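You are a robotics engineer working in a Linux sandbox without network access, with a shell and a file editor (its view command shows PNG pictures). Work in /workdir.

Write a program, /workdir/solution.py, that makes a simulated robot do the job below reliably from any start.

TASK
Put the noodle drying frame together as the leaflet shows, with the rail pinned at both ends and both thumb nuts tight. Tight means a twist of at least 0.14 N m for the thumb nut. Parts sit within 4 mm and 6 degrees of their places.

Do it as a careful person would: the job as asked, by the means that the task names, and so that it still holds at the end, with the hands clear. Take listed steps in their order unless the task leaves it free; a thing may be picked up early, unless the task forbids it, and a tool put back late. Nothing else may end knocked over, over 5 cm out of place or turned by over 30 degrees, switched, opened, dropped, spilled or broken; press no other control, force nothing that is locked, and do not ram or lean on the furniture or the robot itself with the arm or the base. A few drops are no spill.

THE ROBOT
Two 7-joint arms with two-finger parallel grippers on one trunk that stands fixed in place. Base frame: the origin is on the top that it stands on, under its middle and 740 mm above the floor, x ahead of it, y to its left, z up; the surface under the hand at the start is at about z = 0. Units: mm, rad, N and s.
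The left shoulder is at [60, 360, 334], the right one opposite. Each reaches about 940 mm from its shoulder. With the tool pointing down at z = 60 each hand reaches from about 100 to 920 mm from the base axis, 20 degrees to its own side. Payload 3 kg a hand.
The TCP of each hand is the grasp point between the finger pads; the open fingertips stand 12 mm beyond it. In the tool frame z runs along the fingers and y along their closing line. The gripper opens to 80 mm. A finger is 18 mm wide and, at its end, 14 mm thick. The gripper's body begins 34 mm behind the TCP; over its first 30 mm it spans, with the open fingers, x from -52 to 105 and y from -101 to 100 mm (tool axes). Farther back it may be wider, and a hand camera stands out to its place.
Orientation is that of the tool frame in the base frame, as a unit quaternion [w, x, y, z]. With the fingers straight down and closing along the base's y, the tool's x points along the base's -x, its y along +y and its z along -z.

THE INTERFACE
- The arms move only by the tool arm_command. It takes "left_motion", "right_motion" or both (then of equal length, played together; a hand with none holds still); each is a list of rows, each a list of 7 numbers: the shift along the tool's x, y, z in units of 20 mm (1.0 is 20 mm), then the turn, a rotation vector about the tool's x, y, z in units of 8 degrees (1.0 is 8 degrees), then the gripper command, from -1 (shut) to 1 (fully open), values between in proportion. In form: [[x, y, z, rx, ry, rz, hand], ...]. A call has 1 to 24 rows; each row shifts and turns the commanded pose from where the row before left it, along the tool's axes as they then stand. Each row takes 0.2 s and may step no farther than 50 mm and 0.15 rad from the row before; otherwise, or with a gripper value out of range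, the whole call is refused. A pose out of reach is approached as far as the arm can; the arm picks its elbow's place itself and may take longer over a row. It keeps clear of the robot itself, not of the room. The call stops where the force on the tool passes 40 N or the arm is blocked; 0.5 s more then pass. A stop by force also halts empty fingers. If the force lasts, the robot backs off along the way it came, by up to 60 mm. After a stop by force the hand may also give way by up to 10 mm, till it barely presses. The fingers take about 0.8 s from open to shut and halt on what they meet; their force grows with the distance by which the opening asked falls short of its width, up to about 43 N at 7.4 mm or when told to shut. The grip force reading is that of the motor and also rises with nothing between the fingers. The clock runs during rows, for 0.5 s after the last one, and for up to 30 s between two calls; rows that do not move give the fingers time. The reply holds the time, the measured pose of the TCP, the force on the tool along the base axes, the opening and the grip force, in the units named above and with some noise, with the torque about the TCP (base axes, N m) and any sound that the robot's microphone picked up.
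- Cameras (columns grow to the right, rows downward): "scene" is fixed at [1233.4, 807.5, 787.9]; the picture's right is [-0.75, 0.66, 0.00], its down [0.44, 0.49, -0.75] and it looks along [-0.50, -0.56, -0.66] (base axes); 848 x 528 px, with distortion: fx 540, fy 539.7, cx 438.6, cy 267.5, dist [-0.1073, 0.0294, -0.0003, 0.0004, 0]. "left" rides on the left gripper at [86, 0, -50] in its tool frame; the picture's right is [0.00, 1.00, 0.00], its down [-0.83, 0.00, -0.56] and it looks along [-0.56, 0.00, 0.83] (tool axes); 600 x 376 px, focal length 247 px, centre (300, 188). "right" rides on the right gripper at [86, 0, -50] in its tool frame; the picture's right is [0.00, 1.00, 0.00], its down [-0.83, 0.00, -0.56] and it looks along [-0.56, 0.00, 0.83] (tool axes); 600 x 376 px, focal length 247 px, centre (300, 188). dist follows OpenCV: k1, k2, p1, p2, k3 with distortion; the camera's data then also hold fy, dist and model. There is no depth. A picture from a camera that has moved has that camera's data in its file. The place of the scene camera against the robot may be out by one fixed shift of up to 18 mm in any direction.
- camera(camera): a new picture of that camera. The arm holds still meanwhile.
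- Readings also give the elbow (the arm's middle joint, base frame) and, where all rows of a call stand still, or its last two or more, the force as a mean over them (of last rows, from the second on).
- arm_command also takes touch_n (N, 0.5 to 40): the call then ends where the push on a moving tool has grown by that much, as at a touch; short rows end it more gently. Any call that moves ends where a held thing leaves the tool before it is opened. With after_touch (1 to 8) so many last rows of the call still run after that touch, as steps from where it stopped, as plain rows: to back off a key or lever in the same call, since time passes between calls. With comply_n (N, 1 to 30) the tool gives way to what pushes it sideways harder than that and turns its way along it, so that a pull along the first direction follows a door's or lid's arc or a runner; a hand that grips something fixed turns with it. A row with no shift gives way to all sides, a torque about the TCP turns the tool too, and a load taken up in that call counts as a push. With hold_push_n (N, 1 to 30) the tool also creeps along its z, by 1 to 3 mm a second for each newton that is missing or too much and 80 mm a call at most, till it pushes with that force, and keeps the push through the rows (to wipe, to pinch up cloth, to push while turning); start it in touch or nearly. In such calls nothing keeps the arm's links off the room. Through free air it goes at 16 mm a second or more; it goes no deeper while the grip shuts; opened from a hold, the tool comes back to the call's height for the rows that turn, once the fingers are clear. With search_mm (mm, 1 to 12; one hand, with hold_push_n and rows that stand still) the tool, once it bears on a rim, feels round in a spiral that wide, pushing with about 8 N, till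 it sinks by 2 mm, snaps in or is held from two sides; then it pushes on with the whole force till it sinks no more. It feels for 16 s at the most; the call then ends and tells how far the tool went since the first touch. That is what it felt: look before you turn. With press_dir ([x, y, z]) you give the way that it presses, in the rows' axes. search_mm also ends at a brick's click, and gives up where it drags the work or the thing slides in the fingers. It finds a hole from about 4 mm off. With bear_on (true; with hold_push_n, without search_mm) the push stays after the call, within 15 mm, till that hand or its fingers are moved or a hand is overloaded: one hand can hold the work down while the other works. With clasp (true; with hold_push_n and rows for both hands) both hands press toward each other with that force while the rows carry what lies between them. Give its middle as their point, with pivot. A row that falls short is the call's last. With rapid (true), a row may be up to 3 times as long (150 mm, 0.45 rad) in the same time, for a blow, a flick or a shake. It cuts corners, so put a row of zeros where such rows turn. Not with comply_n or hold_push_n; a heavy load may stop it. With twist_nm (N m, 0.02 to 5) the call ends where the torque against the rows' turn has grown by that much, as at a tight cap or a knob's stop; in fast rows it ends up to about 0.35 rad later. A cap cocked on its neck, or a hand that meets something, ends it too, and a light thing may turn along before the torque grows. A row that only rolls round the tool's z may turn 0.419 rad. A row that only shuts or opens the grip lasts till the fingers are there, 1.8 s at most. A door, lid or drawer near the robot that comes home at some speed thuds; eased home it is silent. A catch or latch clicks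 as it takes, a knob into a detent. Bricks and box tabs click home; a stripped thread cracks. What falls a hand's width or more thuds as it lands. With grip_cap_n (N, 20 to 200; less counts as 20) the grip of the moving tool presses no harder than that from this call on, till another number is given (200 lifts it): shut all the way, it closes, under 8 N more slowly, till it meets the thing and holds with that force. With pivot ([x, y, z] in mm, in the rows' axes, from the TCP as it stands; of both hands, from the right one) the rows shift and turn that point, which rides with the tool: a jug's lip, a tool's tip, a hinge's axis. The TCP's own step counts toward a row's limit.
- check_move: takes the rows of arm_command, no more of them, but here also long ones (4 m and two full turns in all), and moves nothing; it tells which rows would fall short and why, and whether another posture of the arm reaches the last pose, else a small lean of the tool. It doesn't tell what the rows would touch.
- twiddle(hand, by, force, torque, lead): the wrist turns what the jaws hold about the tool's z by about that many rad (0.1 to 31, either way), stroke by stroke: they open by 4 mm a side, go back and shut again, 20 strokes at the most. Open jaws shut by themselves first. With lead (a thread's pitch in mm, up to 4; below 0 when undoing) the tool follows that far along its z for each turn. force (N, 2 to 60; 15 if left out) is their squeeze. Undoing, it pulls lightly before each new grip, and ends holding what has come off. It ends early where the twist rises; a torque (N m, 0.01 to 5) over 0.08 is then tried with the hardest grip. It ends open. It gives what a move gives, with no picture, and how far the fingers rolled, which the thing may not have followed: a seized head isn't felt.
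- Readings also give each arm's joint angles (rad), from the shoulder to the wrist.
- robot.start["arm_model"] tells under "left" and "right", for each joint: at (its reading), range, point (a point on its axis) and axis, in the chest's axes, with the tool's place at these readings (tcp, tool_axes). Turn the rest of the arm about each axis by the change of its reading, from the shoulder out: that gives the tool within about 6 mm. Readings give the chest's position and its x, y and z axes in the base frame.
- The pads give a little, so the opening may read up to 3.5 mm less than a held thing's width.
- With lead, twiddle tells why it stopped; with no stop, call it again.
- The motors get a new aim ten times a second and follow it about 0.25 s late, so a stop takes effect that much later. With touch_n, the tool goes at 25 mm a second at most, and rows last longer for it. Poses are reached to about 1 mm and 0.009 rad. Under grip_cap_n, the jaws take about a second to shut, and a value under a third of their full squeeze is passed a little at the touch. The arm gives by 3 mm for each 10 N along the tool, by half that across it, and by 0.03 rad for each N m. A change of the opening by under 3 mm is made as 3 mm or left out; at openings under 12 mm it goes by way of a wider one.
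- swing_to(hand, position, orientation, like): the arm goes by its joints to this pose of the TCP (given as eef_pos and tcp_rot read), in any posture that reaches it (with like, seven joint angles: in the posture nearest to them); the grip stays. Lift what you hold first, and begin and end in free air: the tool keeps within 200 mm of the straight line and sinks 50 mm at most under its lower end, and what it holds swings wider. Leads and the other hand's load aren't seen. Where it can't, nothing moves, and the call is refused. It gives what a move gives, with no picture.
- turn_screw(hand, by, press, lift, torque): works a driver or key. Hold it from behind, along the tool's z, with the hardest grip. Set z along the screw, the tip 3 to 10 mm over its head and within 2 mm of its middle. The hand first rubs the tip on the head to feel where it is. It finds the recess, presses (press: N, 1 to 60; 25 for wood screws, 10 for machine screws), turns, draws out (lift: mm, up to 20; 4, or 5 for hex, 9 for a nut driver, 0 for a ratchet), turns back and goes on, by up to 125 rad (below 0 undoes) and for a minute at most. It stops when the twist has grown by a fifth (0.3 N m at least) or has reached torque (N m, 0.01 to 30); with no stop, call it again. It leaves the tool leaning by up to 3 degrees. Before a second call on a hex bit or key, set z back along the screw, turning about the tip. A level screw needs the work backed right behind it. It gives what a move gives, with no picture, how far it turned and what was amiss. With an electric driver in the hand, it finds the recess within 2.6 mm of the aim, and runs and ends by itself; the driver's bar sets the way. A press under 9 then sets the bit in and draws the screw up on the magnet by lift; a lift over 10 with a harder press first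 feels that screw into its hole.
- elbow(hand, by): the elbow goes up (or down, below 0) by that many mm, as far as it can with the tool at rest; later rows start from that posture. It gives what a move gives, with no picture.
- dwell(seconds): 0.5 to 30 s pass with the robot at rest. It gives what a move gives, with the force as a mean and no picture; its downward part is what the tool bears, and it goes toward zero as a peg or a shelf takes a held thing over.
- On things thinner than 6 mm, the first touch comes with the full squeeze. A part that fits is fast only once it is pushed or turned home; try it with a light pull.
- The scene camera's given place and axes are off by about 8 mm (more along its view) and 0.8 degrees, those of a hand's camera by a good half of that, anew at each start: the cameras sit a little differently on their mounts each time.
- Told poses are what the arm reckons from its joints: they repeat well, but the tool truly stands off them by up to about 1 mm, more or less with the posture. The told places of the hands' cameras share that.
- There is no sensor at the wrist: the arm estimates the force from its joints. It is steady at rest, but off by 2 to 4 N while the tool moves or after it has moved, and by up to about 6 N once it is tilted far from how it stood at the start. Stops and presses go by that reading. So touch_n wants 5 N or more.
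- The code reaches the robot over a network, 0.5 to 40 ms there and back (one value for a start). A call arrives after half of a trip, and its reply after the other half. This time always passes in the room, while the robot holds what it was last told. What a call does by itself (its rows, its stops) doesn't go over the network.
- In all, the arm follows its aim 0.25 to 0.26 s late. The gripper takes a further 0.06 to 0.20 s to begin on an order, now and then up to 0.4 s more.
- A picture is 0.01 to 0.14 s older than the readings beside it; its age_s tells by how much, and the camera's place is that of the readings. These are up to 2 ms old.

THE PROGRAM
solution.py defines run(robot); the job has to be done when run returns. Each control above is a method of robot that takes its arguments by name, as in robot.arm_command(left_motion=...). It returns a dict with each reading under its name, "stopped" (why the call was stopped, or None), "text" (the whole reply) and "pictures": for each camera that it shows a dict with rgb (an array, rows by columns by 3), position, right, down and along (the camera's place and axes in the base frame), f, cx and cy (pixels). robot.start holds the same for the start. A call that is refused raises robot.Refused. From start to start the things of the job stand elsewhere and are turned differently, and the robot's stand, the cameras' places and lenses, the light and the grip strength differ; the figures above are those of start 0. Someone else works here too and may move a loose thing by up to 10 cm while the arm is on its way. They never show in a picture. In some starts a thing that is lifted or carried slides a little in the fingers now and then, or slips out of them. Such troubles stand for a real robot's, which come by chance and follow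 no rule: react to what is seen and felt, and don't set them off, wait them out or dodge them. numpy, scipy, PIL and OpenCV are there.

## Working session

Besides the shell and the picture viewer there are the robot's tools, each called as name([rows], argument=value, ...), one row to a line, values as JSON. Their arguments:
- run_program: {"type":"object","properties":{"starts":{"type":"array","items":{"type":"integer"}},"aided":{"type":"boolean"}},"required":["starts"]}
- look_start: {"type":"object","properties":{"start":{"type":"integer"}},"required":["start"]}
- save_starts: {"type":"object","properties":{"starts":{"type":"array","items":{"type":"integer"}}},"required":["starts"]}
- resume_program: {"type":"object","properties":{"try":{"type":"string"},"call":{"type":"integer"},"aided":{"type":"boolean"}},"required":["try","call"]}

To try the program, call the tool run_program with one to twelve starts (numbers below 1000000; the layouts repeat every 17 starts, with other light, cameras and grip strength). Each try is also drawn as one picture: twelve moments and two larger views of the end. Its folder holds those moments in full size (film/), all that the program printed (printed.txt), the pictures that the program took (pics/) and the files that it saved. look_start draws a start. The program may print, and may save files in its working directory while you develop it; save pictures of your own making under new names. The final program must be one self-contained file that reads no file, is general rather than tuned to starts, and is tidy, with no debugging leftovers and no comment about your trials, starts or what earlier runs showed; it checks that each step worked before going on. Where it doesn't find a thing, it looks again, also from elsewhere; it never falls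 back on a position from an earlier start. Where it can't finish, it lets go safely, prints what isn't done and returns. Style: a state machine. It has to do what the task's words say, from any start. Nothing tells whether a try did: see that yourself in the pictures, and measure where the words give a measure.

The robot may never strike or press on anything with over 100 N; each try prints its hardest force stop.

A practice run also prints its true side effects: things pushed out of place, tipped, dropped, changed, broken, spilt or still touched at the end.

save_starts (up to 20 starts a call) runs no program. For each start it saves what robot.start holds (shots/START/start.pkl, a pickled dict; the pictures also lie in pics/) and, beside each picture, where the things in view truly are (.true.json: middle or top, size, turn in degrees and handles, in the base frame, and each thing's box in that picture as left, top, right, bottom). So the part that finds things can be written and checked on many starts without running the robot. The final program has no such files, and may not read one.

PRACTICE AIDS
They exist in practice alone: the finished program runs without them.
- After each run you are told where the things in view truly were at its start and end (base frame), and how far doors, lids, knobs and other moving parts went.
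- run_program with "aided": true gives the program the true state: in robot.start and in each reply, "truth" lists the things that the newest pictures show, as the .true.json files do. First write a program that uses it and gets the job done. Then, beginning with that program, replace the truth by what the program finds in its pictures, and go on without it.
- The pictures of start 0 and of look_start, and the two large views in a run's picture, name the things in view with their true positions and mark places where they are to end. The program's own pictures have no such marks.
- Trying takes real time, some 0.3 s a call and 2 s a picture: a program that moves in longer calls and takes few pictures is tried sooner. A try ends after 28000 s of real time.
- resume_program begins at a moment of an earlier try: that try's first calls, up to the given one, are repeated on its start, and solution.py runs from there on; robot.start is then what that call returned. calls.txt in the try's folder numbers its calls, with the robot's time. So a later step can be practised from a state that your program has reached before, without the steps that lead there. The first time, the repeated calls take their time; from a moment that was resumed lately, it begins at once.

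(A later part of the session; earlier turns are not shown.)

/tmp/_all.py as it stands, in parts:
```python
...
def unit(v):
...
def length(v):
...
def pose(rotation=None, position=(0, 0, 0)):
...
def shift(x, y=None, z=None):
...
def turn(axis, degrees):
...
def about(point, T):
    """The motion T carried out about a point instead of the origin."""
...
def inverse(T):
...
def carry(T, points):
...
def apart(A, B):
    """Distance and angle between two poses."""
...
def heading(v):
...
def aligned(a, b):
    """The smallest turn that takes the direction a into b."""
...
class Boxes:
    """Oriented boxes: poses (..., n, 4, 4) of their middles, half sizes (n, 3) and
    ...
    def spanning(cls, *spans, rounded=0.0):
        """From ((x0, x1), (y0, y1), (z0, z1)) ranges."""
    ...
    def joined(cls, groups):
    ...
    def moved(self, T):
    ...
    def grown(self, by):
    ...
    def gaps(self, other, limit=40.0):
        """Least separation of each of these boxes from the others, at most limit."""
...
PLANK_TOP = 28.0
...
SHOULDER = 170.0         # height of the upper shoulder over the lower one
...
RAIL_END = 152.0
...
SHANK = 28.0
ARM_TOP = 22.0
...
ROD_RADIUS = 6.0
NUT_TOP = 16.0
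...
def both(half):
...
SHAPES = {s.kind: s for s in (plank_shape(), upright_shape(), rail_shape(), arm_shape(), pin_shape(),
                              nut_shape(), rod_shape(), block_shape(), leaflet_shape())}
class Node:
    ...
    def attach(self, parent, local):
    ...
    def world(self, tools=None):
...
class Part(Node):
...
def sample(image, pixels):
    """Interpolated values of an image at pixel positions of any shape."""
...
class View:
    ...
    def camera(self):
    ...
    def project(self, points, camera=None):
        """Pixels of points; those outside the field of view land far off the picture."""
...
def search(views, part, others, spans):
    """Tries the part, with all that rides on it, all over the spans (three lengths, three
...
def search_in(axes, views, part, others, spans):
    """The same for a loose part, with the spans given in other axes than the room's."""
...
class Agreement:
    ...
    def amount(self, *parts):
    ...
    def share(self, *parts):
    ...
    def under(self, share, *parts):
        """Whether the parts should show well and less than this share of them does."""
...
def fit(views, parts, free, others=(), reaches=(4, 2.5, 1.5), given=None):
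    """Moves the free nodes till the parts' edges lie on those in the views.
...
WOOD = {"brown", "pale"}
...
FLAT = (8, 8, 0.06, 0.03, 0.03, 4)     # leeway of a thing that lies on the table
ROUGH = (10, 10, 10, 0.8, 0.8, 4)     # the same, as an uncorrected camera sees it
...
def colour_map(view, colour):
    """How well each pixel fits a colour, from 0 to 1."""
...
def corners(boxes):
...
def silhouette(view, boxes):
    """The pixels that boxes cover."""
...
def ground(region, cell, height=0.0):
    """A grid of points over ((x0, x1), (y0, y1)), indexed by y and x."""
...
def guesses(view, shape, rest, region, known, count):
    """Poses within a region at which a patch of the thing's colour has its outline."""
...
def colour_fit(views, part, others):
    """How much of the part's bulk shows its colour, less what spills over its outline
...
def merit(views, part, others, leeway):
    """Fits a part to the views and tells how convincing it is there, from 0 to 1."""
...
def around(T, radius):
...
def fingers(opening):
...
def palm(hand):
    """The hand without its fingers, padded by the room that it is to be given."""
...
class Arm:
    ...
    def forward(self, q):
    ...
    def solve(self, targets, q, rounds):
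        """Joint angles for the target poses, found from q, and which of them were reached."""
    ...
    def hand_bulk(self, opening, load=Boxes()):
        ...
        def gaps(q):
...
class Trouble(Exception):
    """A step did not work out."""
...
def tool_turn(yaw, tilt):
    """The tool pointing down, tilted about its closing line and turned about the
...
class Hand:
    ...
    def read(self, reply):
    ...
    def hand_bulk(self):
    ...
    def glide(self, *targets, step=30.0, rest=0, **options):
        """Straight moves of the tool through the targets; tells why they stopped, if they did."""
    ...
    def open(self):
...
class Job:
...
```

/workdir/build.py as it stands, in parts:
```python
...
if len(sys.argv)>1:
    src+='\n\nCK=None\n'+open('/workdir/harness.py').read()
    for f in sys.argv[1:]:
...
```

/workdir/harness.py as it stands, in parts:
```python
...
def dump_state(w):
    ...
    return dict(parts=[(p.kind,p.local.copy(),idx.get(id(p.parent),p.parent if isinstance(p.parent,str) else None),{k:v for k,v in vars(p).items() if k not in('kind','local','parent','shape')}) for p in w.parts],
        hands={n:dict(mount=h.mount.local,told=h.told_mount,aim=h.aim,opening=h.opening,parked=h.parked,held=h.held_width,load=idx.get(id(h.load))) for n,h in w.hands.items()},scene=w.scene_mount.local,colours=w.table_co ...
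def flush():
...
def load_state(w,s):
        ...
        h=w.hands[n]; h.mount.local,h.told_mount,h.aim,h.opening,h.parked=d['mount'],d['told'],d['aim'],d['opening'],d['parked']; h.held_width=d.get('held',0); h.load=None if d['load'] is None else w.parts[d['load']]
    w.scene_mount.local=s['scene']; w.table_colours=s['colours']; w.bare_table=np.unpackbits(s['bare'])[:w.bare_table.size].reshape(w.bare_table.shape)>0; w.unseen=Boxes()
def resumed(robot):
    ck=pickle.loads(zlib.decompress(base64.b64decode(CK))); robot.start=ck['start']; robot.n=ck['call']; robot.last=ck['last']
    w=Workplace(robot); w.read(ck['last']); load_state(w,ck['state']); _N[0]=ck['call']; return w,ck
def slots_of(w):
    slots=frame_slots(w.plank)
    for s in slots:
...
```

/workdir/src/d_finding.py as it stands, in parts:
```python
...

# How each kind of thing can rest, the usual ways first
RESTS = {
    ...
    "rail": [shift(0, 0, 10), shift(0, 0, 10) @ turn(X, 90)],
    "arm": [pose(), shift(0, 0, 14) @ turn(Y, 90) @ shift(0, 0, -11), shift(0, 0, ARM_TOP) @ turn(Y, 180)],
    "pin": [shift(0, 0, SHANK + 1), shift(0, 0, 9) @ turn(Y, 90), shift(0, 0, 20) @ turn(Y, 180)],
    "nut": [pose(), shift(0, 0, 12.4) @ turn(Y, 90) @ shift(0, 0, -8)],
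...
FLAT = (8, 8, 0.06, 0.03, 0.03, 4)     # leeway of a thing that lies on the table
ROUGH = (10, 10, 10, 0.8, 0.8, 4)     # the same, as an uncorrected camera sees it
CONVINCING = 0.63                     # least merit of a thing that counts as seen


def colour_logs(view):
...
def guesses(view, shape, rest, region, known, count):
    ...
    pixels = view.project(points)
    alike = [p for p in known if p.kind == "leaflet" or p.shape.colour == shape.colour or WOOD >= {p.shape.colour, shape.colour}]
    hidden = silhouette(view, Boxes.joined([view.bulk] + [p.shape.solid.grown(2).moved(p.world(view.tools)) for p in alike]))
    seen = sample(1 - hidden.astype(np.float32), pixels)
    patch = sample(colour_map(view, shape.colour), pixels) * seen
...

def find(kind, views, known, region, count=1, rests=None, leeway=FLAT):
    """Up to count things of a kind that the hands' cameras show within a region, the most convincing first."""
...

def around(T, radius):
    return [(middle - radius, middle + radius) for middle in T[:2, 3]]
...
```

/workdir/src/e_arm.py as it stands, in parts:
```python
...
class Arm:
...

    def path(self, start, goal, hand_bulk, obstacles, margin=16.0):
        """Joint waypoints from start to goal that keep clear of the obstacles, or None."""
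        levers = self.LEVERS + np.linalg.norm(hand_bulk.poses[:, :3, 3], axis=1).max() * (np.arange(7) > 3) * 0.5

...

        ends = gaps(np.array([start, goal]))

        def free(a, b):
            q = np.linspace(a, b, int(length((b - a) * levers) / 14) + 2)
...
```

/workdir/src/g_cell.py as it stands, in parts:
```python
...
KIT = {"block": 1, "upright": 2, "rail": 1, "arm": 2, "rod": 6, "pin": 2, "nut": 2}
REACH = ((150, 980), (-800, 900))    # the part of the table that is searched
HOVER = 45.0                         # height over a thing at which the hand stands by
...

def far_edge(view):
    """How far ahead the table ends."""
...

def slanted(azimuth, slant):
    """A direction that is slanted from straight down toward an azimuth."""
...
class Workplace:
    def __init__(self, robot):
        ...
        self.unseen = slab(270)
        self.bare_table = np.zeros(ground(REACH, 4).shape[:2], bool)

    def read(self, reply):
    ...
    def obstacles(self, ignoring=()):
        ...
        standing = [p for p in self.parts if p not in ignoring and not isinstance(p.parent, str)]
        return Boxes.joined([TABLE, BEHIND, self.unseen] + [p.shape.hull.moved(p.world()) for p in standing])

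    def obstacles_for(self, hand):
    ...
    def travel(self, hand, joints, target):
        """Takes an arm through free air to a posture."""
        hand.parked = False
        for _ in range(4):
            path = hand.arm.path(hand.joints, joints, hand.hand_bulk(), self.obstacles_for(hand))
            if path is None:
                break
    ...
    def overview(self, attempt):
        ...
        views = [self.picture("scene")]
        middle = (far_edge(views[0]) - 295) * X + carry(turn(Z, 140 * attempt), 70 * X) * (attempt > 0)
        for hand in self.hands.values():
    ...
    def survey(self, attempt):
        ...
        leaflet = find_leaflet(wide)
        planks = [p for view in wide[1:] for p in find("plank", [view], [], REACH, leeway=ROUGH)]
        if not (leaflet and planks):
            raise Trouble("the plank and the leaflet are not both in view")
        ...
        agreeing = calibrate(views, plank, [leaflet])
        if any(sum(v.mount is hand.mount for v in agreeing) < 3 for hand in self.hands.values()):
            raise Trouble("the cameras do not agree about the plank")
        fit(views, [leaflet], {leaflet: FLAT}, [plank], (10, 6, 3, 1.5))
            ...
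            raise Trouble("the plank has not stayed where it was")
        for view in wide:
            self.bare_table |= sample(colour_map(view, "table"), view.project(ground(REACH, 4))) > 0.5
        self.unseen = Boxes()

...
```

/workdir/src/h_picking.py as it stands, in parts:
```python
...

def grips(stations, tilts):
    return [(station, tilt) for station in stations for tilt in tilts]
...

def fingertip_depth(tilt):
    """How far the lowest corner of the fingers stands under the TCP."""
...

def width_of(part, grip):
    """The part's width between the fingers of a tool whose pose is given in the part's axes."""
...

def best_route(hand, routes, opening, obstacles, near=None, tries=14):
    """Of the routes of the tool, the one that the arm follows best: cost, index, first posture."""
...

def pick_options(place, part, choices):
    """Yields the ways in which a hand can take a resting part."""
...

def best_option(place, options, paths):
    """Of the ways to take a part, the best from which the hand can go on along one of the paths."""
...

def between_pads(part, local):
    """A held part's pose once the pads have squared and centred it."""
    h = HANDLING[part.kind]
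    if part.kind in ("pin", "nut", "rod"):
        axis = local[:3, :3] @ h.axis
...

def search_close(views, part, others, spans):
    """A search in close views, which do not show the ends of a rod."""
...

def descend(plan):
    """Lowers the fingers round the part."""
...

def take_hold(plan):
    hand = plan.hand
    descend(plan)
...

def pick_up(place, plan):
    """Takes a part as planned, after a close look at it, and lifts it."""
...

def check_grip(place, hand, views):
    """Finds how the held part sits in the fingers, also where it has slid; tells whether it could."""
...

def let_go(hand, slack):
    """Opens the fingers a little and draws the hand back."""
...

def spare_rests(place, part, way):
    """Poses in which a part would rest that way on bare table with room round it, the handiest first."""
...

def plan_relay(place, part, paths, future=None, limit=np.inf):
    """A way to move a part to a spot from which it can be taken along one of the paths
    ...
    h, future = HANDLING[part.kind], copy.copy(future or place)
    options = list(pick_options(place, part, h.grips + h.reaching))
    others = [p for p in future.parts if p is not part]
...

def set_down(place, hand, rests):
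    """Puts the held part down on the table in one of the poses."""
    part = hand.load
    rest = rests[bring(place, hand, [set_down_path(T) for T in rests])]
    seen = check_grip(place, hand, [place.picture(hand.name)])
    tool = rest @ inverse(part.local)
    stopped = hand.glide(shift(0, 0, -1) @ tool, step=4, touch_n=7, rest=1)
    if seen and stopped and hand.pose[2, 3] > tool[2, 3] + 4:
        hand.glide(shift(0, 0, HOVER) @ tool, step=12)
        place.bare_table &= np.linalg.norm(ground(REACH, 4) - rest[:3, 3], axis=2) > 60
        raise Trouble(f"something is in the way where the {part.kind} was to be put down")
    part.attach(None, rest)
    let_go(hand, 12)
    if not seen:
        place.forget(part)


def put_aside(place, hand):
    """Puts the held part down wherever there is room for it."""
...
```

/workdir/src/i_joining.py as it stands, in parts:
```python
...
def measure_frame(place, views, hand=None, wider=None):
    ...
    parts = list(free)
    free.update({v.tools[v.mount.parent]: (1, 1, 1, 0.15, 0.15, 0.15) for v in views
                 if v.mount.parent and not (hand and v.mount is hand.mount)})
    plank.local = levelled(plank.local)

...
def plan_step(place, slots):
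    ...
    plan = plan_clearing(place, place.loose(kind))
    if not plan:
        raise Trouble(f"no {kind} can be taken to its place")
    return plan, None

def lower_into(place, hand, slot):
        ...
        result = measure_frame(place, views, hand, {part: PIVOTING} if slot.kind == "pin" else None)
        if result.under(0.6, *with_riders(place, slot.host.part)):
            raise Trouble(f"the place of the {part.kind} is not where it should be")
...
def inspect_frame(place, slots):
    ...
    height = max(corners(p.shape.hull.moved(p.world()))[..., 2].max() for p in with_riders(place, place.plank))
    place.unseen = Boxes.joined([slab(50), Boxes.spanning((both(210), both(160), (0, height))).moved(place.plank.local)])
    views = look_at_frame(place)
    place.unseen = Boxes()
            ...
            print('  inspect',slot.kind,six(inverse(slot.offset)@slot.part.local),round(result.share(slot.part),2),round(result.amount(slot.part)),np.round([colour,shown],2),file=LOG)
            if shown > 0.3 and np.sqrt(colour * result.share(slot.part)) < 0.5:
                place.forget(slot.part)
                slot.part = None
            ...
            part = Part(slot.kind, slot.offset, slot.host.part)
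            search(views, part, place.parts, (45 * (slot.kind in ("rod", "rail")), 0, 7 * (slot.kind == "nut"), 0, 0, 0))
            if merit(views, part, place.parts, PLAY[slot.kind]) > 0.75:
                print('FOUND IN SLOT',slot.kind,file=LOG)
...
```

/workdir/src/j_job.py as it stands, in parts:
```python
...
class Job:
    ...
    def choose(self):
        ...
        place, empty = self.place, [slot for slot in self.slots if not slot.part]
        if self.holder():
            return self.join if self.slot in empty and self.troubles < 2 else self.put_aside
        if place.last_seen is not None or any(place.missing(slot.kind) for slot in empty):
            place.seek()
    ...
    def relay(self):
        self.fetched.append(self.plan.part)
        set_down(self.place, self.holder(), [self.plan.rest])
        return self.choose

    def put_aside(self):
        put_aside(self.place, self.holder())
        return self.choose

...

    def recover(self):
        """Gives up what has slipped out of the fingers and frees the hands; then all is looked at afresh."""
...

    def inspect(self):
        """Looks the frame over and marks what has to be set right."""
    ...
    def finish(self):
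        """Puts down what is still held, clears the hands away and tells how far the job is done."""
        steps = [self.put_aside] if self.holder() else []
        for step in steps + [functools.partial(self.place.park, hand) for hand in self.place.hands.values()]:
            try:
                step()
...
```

View /workdir/v/a.png

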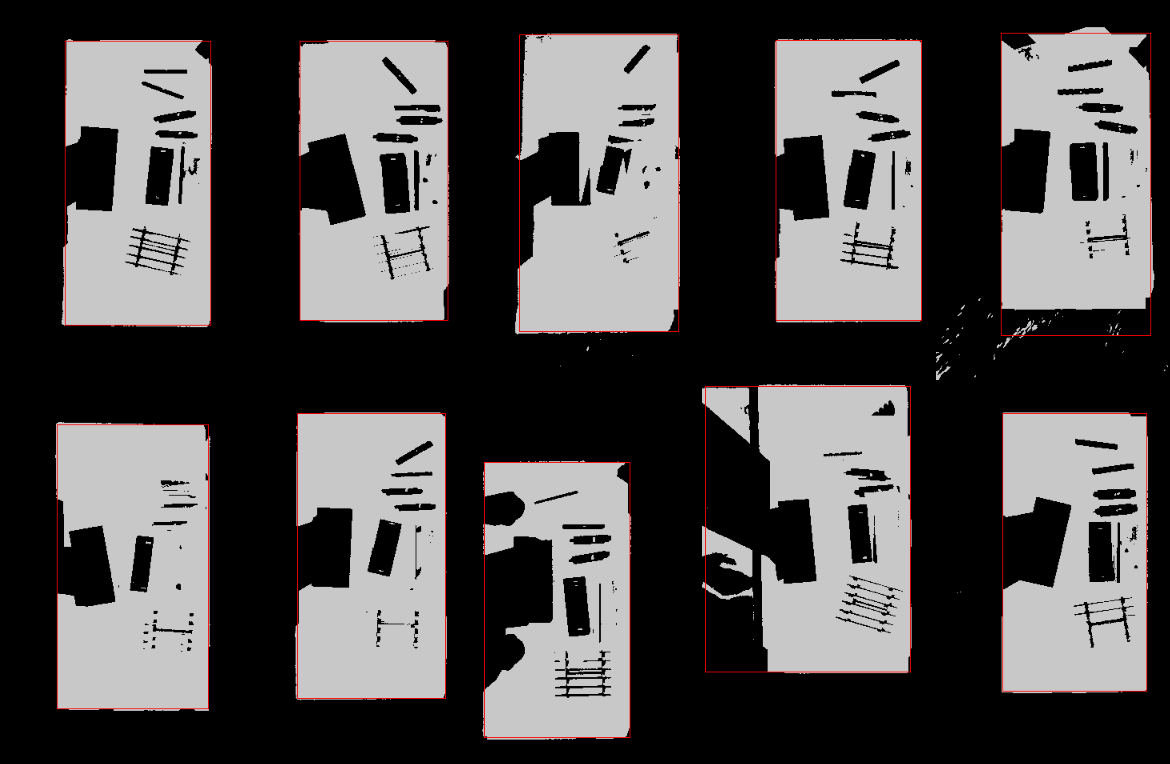

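```bash
cd /workdir && cat > /tmp/e.py <<'EOF'
import sys; sys.path.insert(0,'/workdir')
from ed import *
# ---- finding
between('d_finding',"# How each kind of thing can rest","FLAT = ",'''# How each kind of thing can lie, the usual ways first
RESTS = {
    "plank": [pose()],
    "upright": [shift(0, 0, 8) @ turn(Y, 90) @ shift(0, 0, -85), shift(0, 0, 23) @ turn(X, 90) @ shift(0, 0, -85)],
    "rail": [shift(0, 0, 10), shift(0, 0, 10) @ turn(X, 90)],
    "arm": [turn(Z, 90) @ T for T in (pose(), shift(0, 0, 14) @ turn(Y, 90) @ shift(0, 0, -11),
                                      shift(0, 0, ARM_TOP) @ turn(Y, 180))],
    "pin": [shift(0, 0, SHANK + 1), shift(0, 0, 9) @ turn(Y, 90), shift(0, 0, 20) @ turn(Y, 180)],
    "nut": [pose(), shift(0, 0, 12.4) @ turn(Y, 90) @ shift(0, 0, -8), shift(0, 0, NUT_TOP) @ turn(Y, 180)],
    "rod": [shift(0, 0, 16), shift(0, 0, ROD_RADIUS), shift(0, 0, PLANK_TOP + SHOULDER + ARM_TOP + 2)],
    "block": [pose()],
}
''')
sub('d_finding',"""ROUGH = (10, 10, 10, 0.8, 0.8, 4)     # the same, as an uncorrected camera sees it
CONVINCING = 0.63                     # least merit of a thing that counts as seen
""","""ROUGH = (10, 10, 10, 0.8, 0.8, 4)      # the same, as an uncorrected camera sees it
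ASKEW = (5, 5, 5, 6, 6, 4)             # leeway of a thing that has fallen on others
CONVINCING = 0.63                      # least merit of a thing that counts as seen
""")
sub('d_finding',"""    alike = [p for p in known if p.kind == "leaflet" or p.shape.colour == shape.colour or WOOD >= {p.shape.colour, shape.colour}]
    hidden = silhouette(view, Boxes.joined([view.bulk] + [p.shape.solid.grown(2).moved(p.world(view.tools)) for p in alike]))
""","""    alike = [p.shape.solid.grown(2).moved(p.world(view.tools)) for p in known
             if p.kind == "leaflet" or p.shape.colour == shape.colour or WOOD >= {p.shape.colour, shape.colour}]
    hidden = silhouette(view, Boxes.joined([view.bulk] + alike))
""")
between('d_finding',"def find(kind","def around(",'''def askew(views, view, part, others):
    """A part that one view shows, tried at all heights and slants: how convincing it is then, and the part."""
    part, middle = Part(part.kind, part.local), carry(part.local, part.shape.middle())
    sight, along = unit(middle - view.camera[:3, 3]), np.ptp(part.shape.edges[:, :3], axis=0).argmax()
    part.local = shift(sight * 14 / sight[2]) @ part.local
    axes = aligned(-Z, sight) @ turn(Z, heading(part.local[:3, along]))
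    search_in(axes, views, part, others, (6, 6, 26, 0 if part.kind in ("rod", "pin") else 24, 18, 3))
    score = merit(views, part, others, ASKEW)
    depth = -carry(part.local, part.shape.edges[:, :3])[:, 2].min()
    return score - 0.06 if depth < 3 else 0.0, part


def find(kind, views, known, region, count=1, rests=None, leeway=FLAT):
    """Up to count things of a kind that the hands' cameras show within a region, the most convincing
    first. Unless it is told how they lie, they may lie in any way, also askew on other things."""
    shape, trials = SHAPES[kind], []
    doubt = {"plank": 45, "pin": 8, "nut": 8, "rod": 10}.get(kind, 16)
    spans = (doubt, doubt, leeway[2], 0, 0, {"pin": 15, "nut": 0, "rod": 2.5}.get(kind, 5))
    for rest in rests or RESTS[kind]:
        seeds = [(score, T, view) for view in views if view.mount.parent
                 for score, T in guesses(view, shape, rest, region, known, count + 2)]
        tried = []
        for _, T, view in sorted(seeds, key=lambda seed: -seed[0]):
            if len(tried) > 2 * count + 2 or any(length(T[:3, 3] - t[:3, 3]) < 7 for t in tried):
                continue
            tried.append(T)
            for flip in (0, 180) if kind == "upright" else (0,):
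                part = Part(kind, about(carry(T, (0, 0, SHOULDER / 2)), turn(Z, flip)) @ T)
                search([view], part, known, spans)
                if not rests and colour_fit([view], part, known)[0] > 0.35:
                    trials.append(askew(views, view, part, known))
                trials.append((merit(views, part, known, leeway), part))
    found, solid = [], [other for other in known if (kind, other.kind) != ("pin", "block")]
    for score, part in sorted(trials, key=lambda trial: -trial[0]):
        part.score = score
        taken = Boxes.joined([other.shape.solid.moved(other.world(views[0].tools)) for other in solid + found])
        if score > CONVINCING and shape.solid.moved(part.local).gaps(taken).min() > -4:
            found.append(part)
    if 0 < len(found) < count:
        found += find(kind, views, known + found, region, count - len(found), rests, leeway)
    return found[:count]


''')
# ---- arm paths
sub('e_arm','''    def path(self, start, goal, hand_bulk, obstacles, margin=16.0):
        """Joint waypoints from start to goal that keep clear of the obstacles, or None."""
''','''    def path(self, start, goal, hand_bulk, obstacles, over=None, margin=16.0):
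        """Joint waypoints from start to goal that keep clear of the obstacles, or None.
        If it easily can, the tool stays over the area ((x0, x1), (y0, y1))."""
''')
between('e_arm',"        def free(a, b):","        trees = ",'''        places = self.forward(np.array([start, goal]))[:, :3, 3]

        def free(a, b, area=None):
            q = np.linspace(a, b, int(length((b - a) * levers) / 14) + 2)
            if area is not None:
                track, bounds = self.forward(q)[:, :2, 3], np.vstack([places[:, :2], np.transpose(area)])
                if (track < bounds.min(0) - 10).any() or (track > bounds.max(0) + 10).any():
                    return False
            need = np.minimum(margin, np.minimum(*[
                gap + 0.08 * np.maximum(np.linalg.norm((q - end) * levers, axis=1, keepdims=True) - 10, 0)
                for gap, end in zip(ends, (start, goal))])) - 0.5
            return all((gaps(q[k::4]) >= need[k::4]).all() for k in range(min(4, len(q))))

        def via(share, level, straight):
            """The posture so far along the way, at least this high, and over the straight line if asked."""
            q = start + share * (goal - start)
            T = self.forward(q)
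            rise = max(level - T[2, 3], 0)
            spot = np.r_[(places[0] + share * (places[1] - places[0]))[:2], level] if straight else T[:3, 3] + rise * Z
            found, reached = self.solve(pose(T[:3, :3], spot)[None], q[None], 25)
            return found[0] if reached[0] else q + (0, -rise / 700, 0, 0, 0, 0, 0)

        def shortened(points, area=None):
            result, k = [points[0]], 0
            while k < len(points) - 1:
                k = next(j for j in range(len(points) - 1, k, -1) if j == k + 1 or free(points[k], points[j], area))
                result.append(points[k])
            return result

        top = places[:, 2].max()
        for area in [None] if over is None else [over, None]:
            if free(start, goal, area):
                return [start, goal]
            for level in (top, *(h for h in (120, 200, 280, 360, 440) if h > top + 20)):
                shares = (0, 0.5, 1) if area is None else (0, 0.25, 0.5, 0.75, 1)
                points = [start, *(via(share, level, area is not None) for share in shares), goal]
                if all(free(*leg, area) for leg in zip(points, points[1:])):
                    return shortened(points, area)
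''')
sub('e_arm',"""        ends = gaps(np.array([start, goal]))

        places""","""        ends = gaps(np.array([start, goal]))
        places""")
# ---- cell
sub('g_cell',"REACH = ((150, 980), (-800, 900))    # the part","REACH = ((-60, 980), (-850, 1000))   # the part")
between('g_cell',"def far_edge(","def slanted(",'''def bare_table(views):
    """Which points of a fine grid over the table the views show to be bare, and the table's extent."""
    points = ground(REACH, 4)
    bare = np.any([sample(colour_map(view, "table"), view.project(points)) > 0.5 for view in views], axis=0)
    bare = cv2.medianBlur(bare.astype(np.uint8), 3)
    _, labels, sizes, _ = cv2.connectedComponentsWithStats(cv2.morphologyEx(bare, cv2.MORPH_OPEN, np.ones((5, 5))))
    if len(sizes) < 2:
        raise Trouble("the table is not in view")
    top = points[labels == 1 + sizes[1:, cv2.CC_STAT_AREA].argmax(), :2]
    return bare > 0, np.percentile(top, (0.5, 99.5), axis=0).T


''')
sub('g_cell',"""        self.bare_table = np.zeros(ground(REACH, 4).shape[:2], bool)
""","""        self.felt = Boxes()                 # where the fingers have met something unknown
        self.bare_table = self.table_top = None
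""")
sub('g_cell',"""        return Boxes.joined([TABLE, BEHIND, self.unseen] + [p.shape.hull.moved(p.world()) for p in standing])
""","""        return Boxes.joined([TABLE, BEHIND, self.unseen, self.felt] + [p.shape.hull.moved(p.world()) for p in standing])
""")
sub('g_cell','''        """Takes an arm through free air to a posture."""
        hand.parked = False
''','''        """Takes an arm through free air to a posture; what it holds is kept over the table."""
        hand.parked = False
        over = self.table_top + (70, -70) if hand.load else None
''')
sub('g_cell',"hand.hand_bulk(), self.obstacles_for(hand))\n            if path","hand.hand_bulk(), self.obstacles_for(hand), over)\n            if path")
sub('g_cell',"middle = (far_edge(views[0]) - 295) * X","middle = (bare_table(views)[1][0, 1] - 295) * X")
sub('g_cell',"""        if any(sum(v.mount is hand.mount for v in agreeing) < 3 for hand in self.hands.values()):
""","""        if wide[0] not in agreeing or any(sum(v.mount is h.mount for v in agreeing) < 3 for h in self.hands.values()):
""")
sub('g_cell',"""        planks = [p for view in wide[1:] for p in find("plank", [view], [], REACH, leeway=ROUGH)]
""","""        planks = [p for view in wide[1:] for p in find("plank", [view], [], REACH, 1, RESTS["plank"], ROUGH)]
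""")
sub('g_cell',"""        for view in wide:
            self.bare_table |= sample(colour_map(view, "table"), view.project(ground(REACH, 4))) > 0.5
""","""        self.bare_table, self.table_top = bare_table(wide)
""")
# ---- picking
between('h_picking',"def grips(","def fingertip_depth",'''def grips(stations, tilts, rise=0.0):
    return [(station, tilt, rise) for station in stations for tilt in tilts]


ROUND = {"pin": 18.0, "nut": 24.8, "rod": 12.0}     # widths
PIN_HEAD = [(8.5, -60, 0), (9.5, -52, 0), (8.5, -67, 0)]

# centre and axis: where and along what the part is gripped; bite: how far the fingertips reach
# below the centre; slack: opening over its width; grips: how far from the centre, with what tilt
# and how much higher, the best first; moving: grips that are good enough to move it elsewhere;
# seated: grips for a part that is in the frame; rests: the ways in which it may be put down.
# A rail or an arm that lies on the wrong face is stood on end, to be taken by its other faces.
HANDLING = {
    "upright": handling(centre=(0, 0, 55), axis=Z, bite=6, slack=(14, 8, 4), symmetry=END_FOR_END,
                        grips=grips([0], (20, 15, 10, 0)),
                        moving=grips((0, 40), (0, 20, -20, -40)) + grips((-35, 90), (0, -20)),
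                        seated=[], rests=RESTS["upright"][:1]),
    "rail": handling(centre=(0, 0, 0), axis=X, bite=7.5, slack=(14, 8, 4),
                     symmetry=END_FOR_END + [turn(X, 180), turn(Y, 180)],
                     grips=grips([12 - RAIL_END], (25, 20, 15)) + grips([7], (-65, -72), RAIL_END - 18),
                     moving=grips((0, 60), (0, -25)) + grips([100], (-35, -20)) + grips((0, 60, 100), (0, -20), 8),
                     seated=[(-RAIL_END - 5, 25, 0), (RAIL_END + 5, -45, 0), (-25, 0, 0)],
                     rests=[RESTS["rail"][0], shift(0, 0, RAIL_END) @ turn(Y, 90)]),
    "arm": handling(centre=(0, 0, 11), axis=Y, bite=8, slack=(14, 8, 4), symmetry=END_FOR_END,
                    grips=grips([0], (0, -12, 12, -24, 24)) + [(4, -75, 0), (-4, 75, 0), (4, -66, 0)],
                    moving=grips((47, 77), (0, -25, -40)) + grips((47, 77), [0], 8),
                    seated=[], rests=[pose(), shift(0, 0, 108) @ turn(X, 90) @ shift(0, 0, -11)]),
    "pin": handling(centre=(0, 0, 10), axis=Z, bite=6, slack=(14, 8, 4), symmetry=ANY_WAY_ROUND,
                    grips=PIN_HEAD + [(-5, 20, 0), (-5, 10, 0), (-10, 20, 0), (-13, 25, 0)],
                    moving=PIN_HEAD + grips([0], (0, -30, -45)) + [(-6, 0, 0), (-5, 20, 0)],
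                    seated=PIN_HEAD, rests=RESTS["pin"][:2]),
    "nut": handling(centre=(0, 0, 8), axis=Z, bite=4, slack=(14, 8, 4), symmetry=ANY_WAY_ROUND,
                    grips=grips([0], (0, -15, 25)) + [(3, -35, 0), (4, -45, 0)],
                    moving=grips([0], (0, -15, -25, 25)) + [(3, -35, 0), (4, -45, 0), (3, -45, -1.5)],
                    seated=[(0, 0, 0)], rests=RESTS["nut"][:2]),
    "rod": handling(centre=(0, 0, 0), axis=X, bite=4.5, slack=(12, 5), symmetry=END_FOR_END,
                    grips=grips((0, 30, 60), (0, -15, 15, -30)), moving=grips((0, 50, 100, 130), (0, -30)),
                    seated=grips((0, 40), (0, -15)), rests=RESTS["rod"][1:2]),
}


''')
between('h_picking',"def width_of(","def best_route(",'''def width_of(part, local):
    """The width between the fingers of a part whose pose is given in the tool's axes."""
    return ROUND.get(part.kind) or float(np.ptp(corners(part.shape.hull.moved(local))[..., 1]))


def between_pads(part, local):
    """A held part's pose once the pads have squared and centred it."""
    h = HANDLING[part.kind]
    if part.kind in ROUND:
        axis = local[:3, :3] @ h.axis
        square = aligned(axis, axis * (1, 0, 1))
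    else:
        across = local[:3, np.abs(local[1, :3]).argmax()]
        square = aligned(across, Y * np.sign(across[1]))
    local = square @ local
    return shift(0, -carry(local, h.centre)[1], 0) @ local


def grip_groups(part, choices):
    """Groups of equivalent tool poses on a resting part, each with its cost."""
    h, T = HANDLING[part.kind], part.world()
    centre, axis = carry(T, h.centre), T[:3, :3] @ h.axis
    if abs(axis[2]) < 0.7:
        groups = [(way, [heading(way)]) for way in (axis, -axis)]
    else:
        yaws = heading(T[:3, np.abs(T[2, :3]).argmin()]) + np.arange(0, 360, 15)
        groups = [(X, yaws)] if part.kind in ROUND else [(X, [yaw]) for yaw in yaws[::6]]
    for (k, (station, tilt, rise)), (way, yaws) in itertools.product(enumerate(choices), groups):
        height = max(centre[2] + station * way[2] - h.bite + rise, 2.5) + fingertip_depth(tilt)
        yield 0.3 * min(k, 8), [shift(*centre[:2], height) @ turn(Z, yaw) @ shift(station * length(way[:2]), 0, 0)
                                @ tool_turn(0, tilt) for yaw in yaws]


''')
between('h_picking',"def pick_options(","def best_option(",'''def covered(place, part):
    """Whether another part lies on a loose one."""
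    others = Boxes.joined([p.shape.solid.moved(p.local) for p in place.loose() if p is not part and p.kind != "block"])
    lifted = np.array([shift(0, 0, rise) @ part.local for rise in (10, 20, 30)])
    return part.parent is None and part.shape.solid.moved(lifted).gaps(others).min() < -3


def pick_options(place, part, choices):
    """Yields the ways in which a hand can take a resting part."""
    obstacles = place.obstacles(ignoring=[part])
    own, pads = part.shape.hull.moved(part.world()), Boxes.spanning((both(9), both(4), (-6, 12)))
    for cost, tools in [] if covered(place, part) else grip_groups(part, choices):
        local = inverse(tools[0]) @ part.world()
        width, span = width_of(part, between_pads(part, local)), width_of(part, local)
        routes = [[shift(0, 0, rise) @ tool for rise in (HOVER + 10, 25, 12, 0)] for tool in tools]
        for hand in place.hands.values():
            if hand.arm.palm.moved(tools[0]).gaps(own).min() < 0.5 or pads.moved(tools[0]).gaps(own).min() > -3:
                continue
            for k, slack in enumerate(HANDLING[part.kind].slack):
                strain, best, joints = best_route(hand, routes, span + slack, obstacles, hand.joints)
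                if np.isfinite(strain):
                    yield SimpleNamespace(cost=cost + strain + k, hand=hand, part=part, width=width, joints=joints,
                                          opening=span + slack, grip=inverse(part.world()) @ tools[best], rest=None)
                    break


''')
between('h_picking','''def between_pads(part, local):
    """A held part's pose once the pads have squared and centred it."""
    h = HANDLING[part.kind]
    if part.kind in ("pin", "nut", "rod"):''',"def search_close(","")
between('h_picking',"def descend(","def pick_up(",'''def descend(place, plan):
    """Lowers the fingers round the part."""
    hand, tool = plan.hand, plan.part.world() @ plan.grip
    hand.opening = plan.opening
    hand.glide(shift(0, 0, HOVER) @ tool, rest=3)
    if hand.glide(shift(0, 0, 18) @ tool, tool, step=5, rest=1, touch_n=15):
        hand.glide(shift(0, 0, HOVER) @ tool, step=12)
        if plan.part.parent is None:
            place.felt = Boxes.joined([place.felt, fingers(plan.opening).grown(-3).moved(tool)])
        raise Trouble(f"the hand met something over the {plan.part.kind}")


def take_hold(place, plan):
    hand = plan.hand
    descend(place, plan)
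    hand.set_fingers(0)
    if abs(hand.gap - plan.width + 1.5) > 3.5:
        hand.set_fingers(plan.opening)
        raise Trouble(f"the fingers missed the {plan.part.kind}")
    hand.held_width = plan.width


''')
sub('h_picking',"    take_hold(plan)\n","    take_hold(place, plan)\n    place.felt = Boxes()\n")
sub('i_joining',"take_hold(plan)","take_hold(place, plan)")
sub('i_joining',"descend(plan)","descend(place, plan)")
between('h_picking',"def check_grip(","def let_go(",'''def onlookers(views, hand):
    """The leeway of the hands' poses in views from other hands than this one."""
    return {view.tools[view.mount.parent]: (1, 1, 1, 0.15, 0.15, 0.15) for view in views
            if view.mount.parent and not (hand and view.mount is hand.mount)}


def check_grip(place, hand, views):
    """Finds how the held part sits in the fingers, also where it has slid; tells whether it could."""
    part = hand.load
    first = fit(views, [part], {part: IN_HAND, **onlookers(views, hand)}, place.parts)
    if first.share(part) < 0.85:
        slid = Part(part.kind, part.anchor, hand.name)
        others = [p for p in place.parts if p is not part]
        search_close(views, slid, others, (14, 0, 14, 0, 20, 0))
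        second = fit(views, [slid], {slid: SLID, **onlookers(views, hand)}, others)
        if second.amount(slid) > 1.15 * first.amount(part) + 2:
            print('SLID',six(part.local),six(slid.local),first.share(part),second.share(slid),file=LOG)
            part.attach(hand.name, slid.local)
            return not second.under(0.45, slid)
    print('  grip',part.kind,round(first.share(part),2),round(first.amount(part)),file=LOG)
    return not first.under(0.45, part)


''')
sub('i_joining',"""    free.update({v.tools[v.mount.parent]: (1, 1, 1, 0.15, 0.15, 0.15) for v in views
                 if v.mount.parent and not (hand and v.mount is hand.mount)})
""","""    free.update(onlookers(views, hand))
""")
between('h_picking',"def spare_rests(","def plan_relay(",'''def spare_rests(place, part, rest):
    """Poses in which a part would rest that way on bare table, with room round it
    and away from the table's edges, the handiest first."""
    turns = []
    for T in (turn(Z, yaw) @ rest for yaw in range(0, 360, 45)):
        if all(apart(T @ S, other)[1] > 10 for S in HANDLING[part.kind].symmetry for other in turns):
            turns.append(T)
    clear = 4 * cv2.distanceTransform(place.bare_table.astype(np.uint8), cv2.DIST_L2, 3)
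    rests = np.array([shift(spot) @ T for spot in ground(REACH, 4)[::9, ::9][clear[::9, ::9] > 40] for T in turns])
    outlines = corners(part.shape.hull).reshape(-1, 3) @ rests[:, :2, :3].transpose(0, 2, 1) + rests[:, None, :2, 3]
    bare = sample(clear, (outlines - np.array(REACH)[:, 0]) / 4).min(1)
    inside = np.minimum(outlines - place.table_top[:, 0], place.table_top[:, 1] - outlines).min((1, 2))
    others = [p.shape.hull.moved(p.local) for p in place.parts if p is not part and p.parent is None]
    room = part.shape.hull.moved(rests).gaps(Boxes.joined(others + [place.site()]), 100).min(1)
    stretch = np.min([np.linalg.norm(rests[:, :2, 3] - h.arm.points[0, :2], axis=1) for h in place.hands.values()], 0)
    distance = np.linalg.norm(rests[:, :2, 3] - part.world(place.tools())[:2, 3], axis=1)
    costs = distance / 4 + 2 * np.maximum(np.abs(stretch - 570) - 110, 0) - 2 * room - 3 * np.minimum(inside, 170)
    chosen = []
    for k in np.argsort(costs):
        if (room[k] > 35 and bare[k] > 30 and inside[k] > 60 and len(chosen) < 60
                and all(length(rests[k] - T) > 80 or length((rests[k] - T)[:3, :3]) > 0.1 for T in chosen)):
            chosen.append(rests[k])
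    return chosen


''')
sub('h_picking',"h.grips + h.reaching","h.moving")
sub('i_joining',"h.grips + h.reaching","h.moving")
between('h_picking',"def set_down(","def put_aside(",'''def set_down(place, hand, rests):
    """Puts the held part down on the table in one of the poses, and sees whether it stays there."""
    part = hand.load
    rest = rests[bring(place, hand, [set_down_path(T) for T in rests])]
    seen = check_grip(place, hand, [place.picture(hand.name)])
    tool = rest @ inverse(part.local)
    stopped = hand.glide(shift(0, 0, 12) @ tool, shift(0, 0, -1) @ tool, step=4, touch_n=7, rest=1)
    if seen and stopped and hand.pose[2, 3] > tool[2, 3] + 5:
        hand.glide(shift(0, 0, HOVER) @ tool, step=12)
        place.bare_table &= np.linalg.norm(ground(REACH, 4) - rest[:3, 3] * (1, 1, 0), axis=2) > 40
        raise Trouble(f"something is in the way where the {part.kind} was to be put down")
    part.attach(None, rest)
    let_go(hand, 12)
    hand.open()
    place.check_loose([place.picture(hand.name), place.picture("scene")], rest[:3, 3])


''')
# ---- joining thresholds
sub('i_joining',"if result.under(0.6, *with_riders(place, slot.host.part)):","if result.under(0.4, *with_riders(place, slot.host.part)):")
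sub('i_joining',"""            if shown > 0.3 and np.sqrt(colour * result.share(slot.part)) < 0.5:
""","""            if shown > 0.3 and (colour < 0.25 or result.under(0.25 / colour, slot.part)):
""")
sub('i_joining',"""    place.unseen = Boxes.joined([slab(50), Boxes.spanning((both(210), both(160), (0, height))).moved(place.plank.local)])
""","""    room = Boxes.spanning((both(210), both(160), (0, height))).moved(place.plank.local)
    place.unseen = Boxes.joined([slab(50), room])
""")
sub('i_joining',"""            search(views, part, place.parts, (45 * (slot.kind in ("rod", "rail")), 0, 7 * (slot.kind == "nut"), 0, 0, 0))
""","""            along, up = 45 * (slot.kind in ("rod", "rail")), 7 * (slot.kind == "nut")
            search(views, part, place.parts, (along, 0, up, 0, 0, 0))
""")
sub('i_joining',"""    if not plan:
        raise Trouble(f"no {kind} can""","""    if not plan:
        place.felt = Boxes()
        raise Trouble(f"no {kind} can""")
# ---- job
between('j_job',"    def recover(self):","    def inspect(self):",'''    def check_hands(self):
        """Gives up what has slipped out of the fingers, and opens them where they are shut on something else."""
        self.place.read(self.robot.dwell(seconds=1))
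        for hand in self.place.hands.values():
            if hand.load and hand.gap < 3:
                self.place.forget(hand.load)
                hand.load = None
            elif hand.load:
                hand.held_width = min(hand.held_width, hand.gap + 3)
            elif hand.opening == 0 and hand.gap > 3:
                hand.set_fingers(hand.gap + 8)

    def recover(self):
        """Frees the hands after a trouble; then all is looked at afresh."""
        self.check_hands()
        if not self.slots:
            return self.survey
        self.place.unseen = Boxes()
        for hand in self.place.hands.values():
            if not hand.load and not hand.parked:
                self.place.back_off(hand)
        return self.inspect

''')
sub('j_job',"""        steps = [self.put_aside] if self.holder() else []
        for step in steps + [functools.partial(self.place.park, hand) for hand in self.place.hands.values()]:
""","""        parking = [functools.partial(self.place.park, hand) for hand in self.place.hands.values()]
        for step in [self.check_hands, self.put_aside, *parking]:
""")
sub('j_job',"""        put_aside(self.place, self.holder())
""","""        if self.holder():
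            put_aside(self.place, self.holder())
""")
sub('j_job',"""        set_down(self.place, self.holder(), [self.plan.rest])
""","""        set_down(self.place, self.holder(), [self.plan.rest])
        self.troubles = 0
""")
s=open('/workdir/harness.py').read()
s=s.replace("bare=np.packbits(w.bare_table))","bare=None if w.bare_table is None else np.packbits(w.bare_table),top=w.table_top)")
s=s.replace("w.bare_table=np.unpackbits(s['bare'])[:w.bare_table.size].reshape(w.bare_table.shape)>0; w.unseen=Boxes()","""w.unseen=Boxes()
    G=ground(REACH,4)
    if 'top' in s: w.bare_table=np.unpackbits(s['bare'])[:G[...,0].size].reshape(G.shape[:2])>0; w.table_top=s['top']
    else:
        O=ground(((150,980),(-800,900)),4); b=np.unpackbits(s['bare'])[:O[...,0].size].reshape(O.shape[:2]); w.table_top=np.percentile(O[b>0][:,:2],(.7,99.3),axis=0).T
        w.bare_table=cv2.medianBlur(sample(b,(G[...,:2]-(150,-800))/4),3)>0""")
open('/workdir/harness.py','w').write(s)
EOF
python3 /tmp/e.py && python3 build.py && python3 lint.py
```

```text
2480 lines
```

```bash
cd /workdir && cat > /tmp/e.py <<'EOF'
import sys; sys.path.insert(0,'/workdir')
from ed import *
sub('d_finding','''    "arm": [turn(Z, 90) @ T for T in (pose(), shift(0, 0, 14) @ turn(Y, 90) @ shift(0, 0, -11),
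                                      shift(0, 0, ARM_TOP) @ turn(Y, 180))],
''','''    "arm": [pose(), shift(0, 0, 14) @ turn(Y, 90) @ shift(0, 0, -11), shift(0, 0, ARM_TOP) @ turn(Y, 180)],
''')
sub('d_finding','''            for flip in (0, 180) if kind == "upright" else (0,):
                part = Part(kind, about(carry(T, (0, 0, SHOULDER / 2)), turn(Z, flip)) @ T)
''','''            for flip in (0, 180) if kind in ("upright", "arm", "nut") and abs(rest[2, 2]) < 0.5 else (0,):
                part = Part(kind, T @ inverse(rest) @ turn(Z, flip) @ rest)
''')
sub('d_finding','{"pin": 15, "nut": 0, "rod": 2.5}','{"pin": 15, "nut": 15, "rod": 2.5}')
EOF
python3 /tmp/e.py; cat > t_plan.py <<'EOF'
"""t_plan.py kind rest_index n : plan from random odd rests"""
from off import *
kind,ri,n=sys.argv[1],int(sys.argv[2]),int(sys.argv[3]); rng=np.random.default_rng(int(sys.argv[4]) if len(sys.argv)>4 else 0)
stage={'upright':'01','rail':'02','pin':'04','arm':'06','nut':'08','rod':'14'}[kind]
files=sorted(glob.glob(f'/workdir/runs/02[456]*/ck_{stage}.pkl'))
for k in range(n):
    f=files[rng.integers(len(files))]; w=offline(f); slots=slots_of(w)
    if not w.loose(kind): continue
    part=w.loose(kind)[0]; others=Boxes.joined([p.shape.hull.moved(p.world()) for p in w.parts if p is not part])
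    while True:
        c=w.plank.local[:2,3]+rng.normal(0,(130,260)); T=shift(*c,0)@turn(Z,rng.uniform(0,360))@RESTS[kind][ri]
        o=corners(part.shape.hull.moved(T)).reshape(-1,3)[:,:2]
        if part.shape.hull.moved(T).gaps(others).min()>12 and (o>w.table_top[:,0]).all() and (o<w.table_top[:,1]).all() and c[0]>w.plank.local[0,3]-200: break
    part.local=T; out=[]; t=time.time()
    for step in range(4):
        try: plan,slot=plan_step(w,[s for s in slots if not s.part and s.kind==kind])
        except Trouble as e: out.append('FAIL'); break
        out.append('%s %s %.1f %s'%(plan.part.kind,plan.hand.name[0],plan.cost,'' if slot else '>'+str(plan.rest[:3,3].round())))
        if slot: break
        plan.part.local=plan.rest
    print(f[14:-10],T[:2,3].round(),'rel',carry(inverse(w.plank.local),T[:3,3])[:2].round(),out,round(time.time()-t),'s',flush=True)
EOF
(python3 t_plan.py arm 1 5; python3 t_plan.py arm 2 4; python3 t_plan.py rail 1 5; python3 t_plan.py upright 1 3) > /tmp/p1.txt 2>&1 &
(python3 t_plan.py nut 2 6; python3 t_plan.py nut 1 6; python3 t_plan.py pin 1 6; python3 t_plan.py pin 2 3; python3 t_plan.py rod 1 5) > /tmp/p2.txt 2>&1; wait; cat /tmp/p1.txt /tmp/p2.txt | sed -E 's, +, ,g'
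```

```text
026_start15 [414. 479.] rel [377. 203.] ['arm l 3.1 >[505. 482. 108.]', 'arm l 1.6 '] 4 s
026_start0 [822. 624.] rel [ 520. -127.] ['FAIL'] 1 s
025_start2 [699. 326.] rel [176. -32.] ['arm l 7.8 >[560. 474. 108.]', 'arm l 1.8 '] 3 s
026_start15 [525. 495.] rel [407. 95.] ['arm l 2.1 >[516. 507. 108.]', 'arm l 1.7 '] 4 s
024_start3 [628. 588.] rel [478. -25.] ['arm l 2.7 >[624. 579. 108.]', 'arm l 1.7 '] 4 s
026_start15 [405. 473.] rel [370. 211.] ['arm l 3.0 >[508. 490. 108.]', 'arm l 2.1 '] 4 s
026_start0 [831. 629.] rel [ 527. -136.] ['FAIL'] 1 s
025_start2 [701. 337.] rel [187. -31.] ['FAIL'] 0 s
026_start15 [535. 491.] rel [404. 85.] ['arm l 2.4 >[544. 490. 108.]', 'arm l 2.1 '] 5 s
026_start4 [495. 175.] rel [ 289. -142.] ['rail l 3.7 >[480. 338. 152.]', 'rail r 3.6 '] 4 s
026_start0 [752. 140.] rel [ 31. -107.] ['rail l 3.3 >[552. 374. 152.]', 'rail l 1.1 '] 3 s
025_start0 [640. 390.] rel [269. 30.] ['rail l 1.4 >[552. 374. 152.]', 'rail l 1.1 '] 4 s
026_start4 [ 524. -115.] rel [ -3. -139.] ['rail r 3.0 >[ 480. -634. 152.]', 'rail r 2.4 '] 3 s
025_start1 [ 766. -375.] rel [-487. -184.] ['rail r 1.7 >[ 696. -382. 152.]', 'rail r 1.3 '] 5 s
026_start16 [514. 321.] rel [128. 115.] ['FAIL'] 2 s
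026_start11 [532. 407.] rel [330. 95.] ['nut l 0.2 >[588. 518. 0.]', 'FAIL'] 12 s
025_start8 [ 766. -410.] rel [-645. -53.] ['rod r 1.1 >[ 552. -274. 6.]', 'rod r 1.1 >[ 552. -274. 6.]', 'rod r 1.1 >[ 552. -274. 6.]', 'rod r 1.1 >[ 552. -274. 6.]'] 26 s
026_start16 [529. 264.] rel [76. 89.] ['FAIL'] 1 s
026_start11 [772. -99.] rel [-191. -110.] ['rod l 3.1 >[588. 410. 6.]', 'rod r 1.0 >[ 516. -238. 6.]', 'FAIL'] 21 s
024_start6 [ 647. -425.] rel [-600. 72.] ['FAIL'] 6 s
026_start15 [552. 433.] rel [350. 60.] ['FAIL'] 6 s
025_start3 [680. 139.] rel [ 34. -115.] ['FAIL'] 4 s
026_start11 [529. -35.] rel [-110. 128.] ['FAIL'] 0 s
026_start16 [535. 269.] rel [82. 84.] ['FAIL'] 0 s
026_start11 [765. -96.] rel [-187. -103.] ['rod l 3.0 >[588. 410. 6.]', 'FAIL'] 6 s
024_start6 [ 640. -427.] rel [-601. 80.] ['nut r 1.0 '] 1 s
026_start15 [556. 440.] rel [358. 58.] ['nut l 1.3 '] 1 s
025_start3 [672. 139.] rel [ 34. -107.] ['nut l 3.1 '] 0 s
026_start11 [534. -29.] rel [-104. 123.] ['FAIL'] 0 s
026_start15 [ 692. -104.] rel [-166. -145.] ['rod r 1.0 >[ 516. -382. 6.]', 'pin r 3.4 >[ 372. -382. 29.]', 'pin l 1.1 '] 26 s
025_start8 [551. 139.] rel [-71. 82.] ['FAIL'] 0 s
025_start3 [609. 349.] rel [238. -26.] ['pin l 1.2 '] 0 s
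025_start2 [871. 28.] rel [ -98. -241.] ['FAIL'] 2 s
026_start16 [729. 8.] rel [-128. -163.] ['FAIL'] 1 s
026_start0 [715. 593.] rel [479. -26.] ['pin l 1.8 '] 0 s
026_start15 [ 692. -104.] rel [-166. -145.] ['rod r 0.6 >[ 516. -382. 6.]', 'FAIL'] 11 s
025_start8 [551. 139.] rel [-71. 82.] ['FAIL'] 2 s
025_start3 [547. 469.] rel [353. 46.] ['arm l 0.3 >[480. 590. 0.]', 'FAIL'] 9 s
026_start16 [ 571. -154.] rel [-322. -46.] ['rod r 0.2 '] 1 s
026_start14 [594. -51.] rel [-194. -4.] ['rod r 5.6 '] 0 s
026_start7 [601. 614.] rel [381. 13.] ['rod l 0.3 '] 1 s
```

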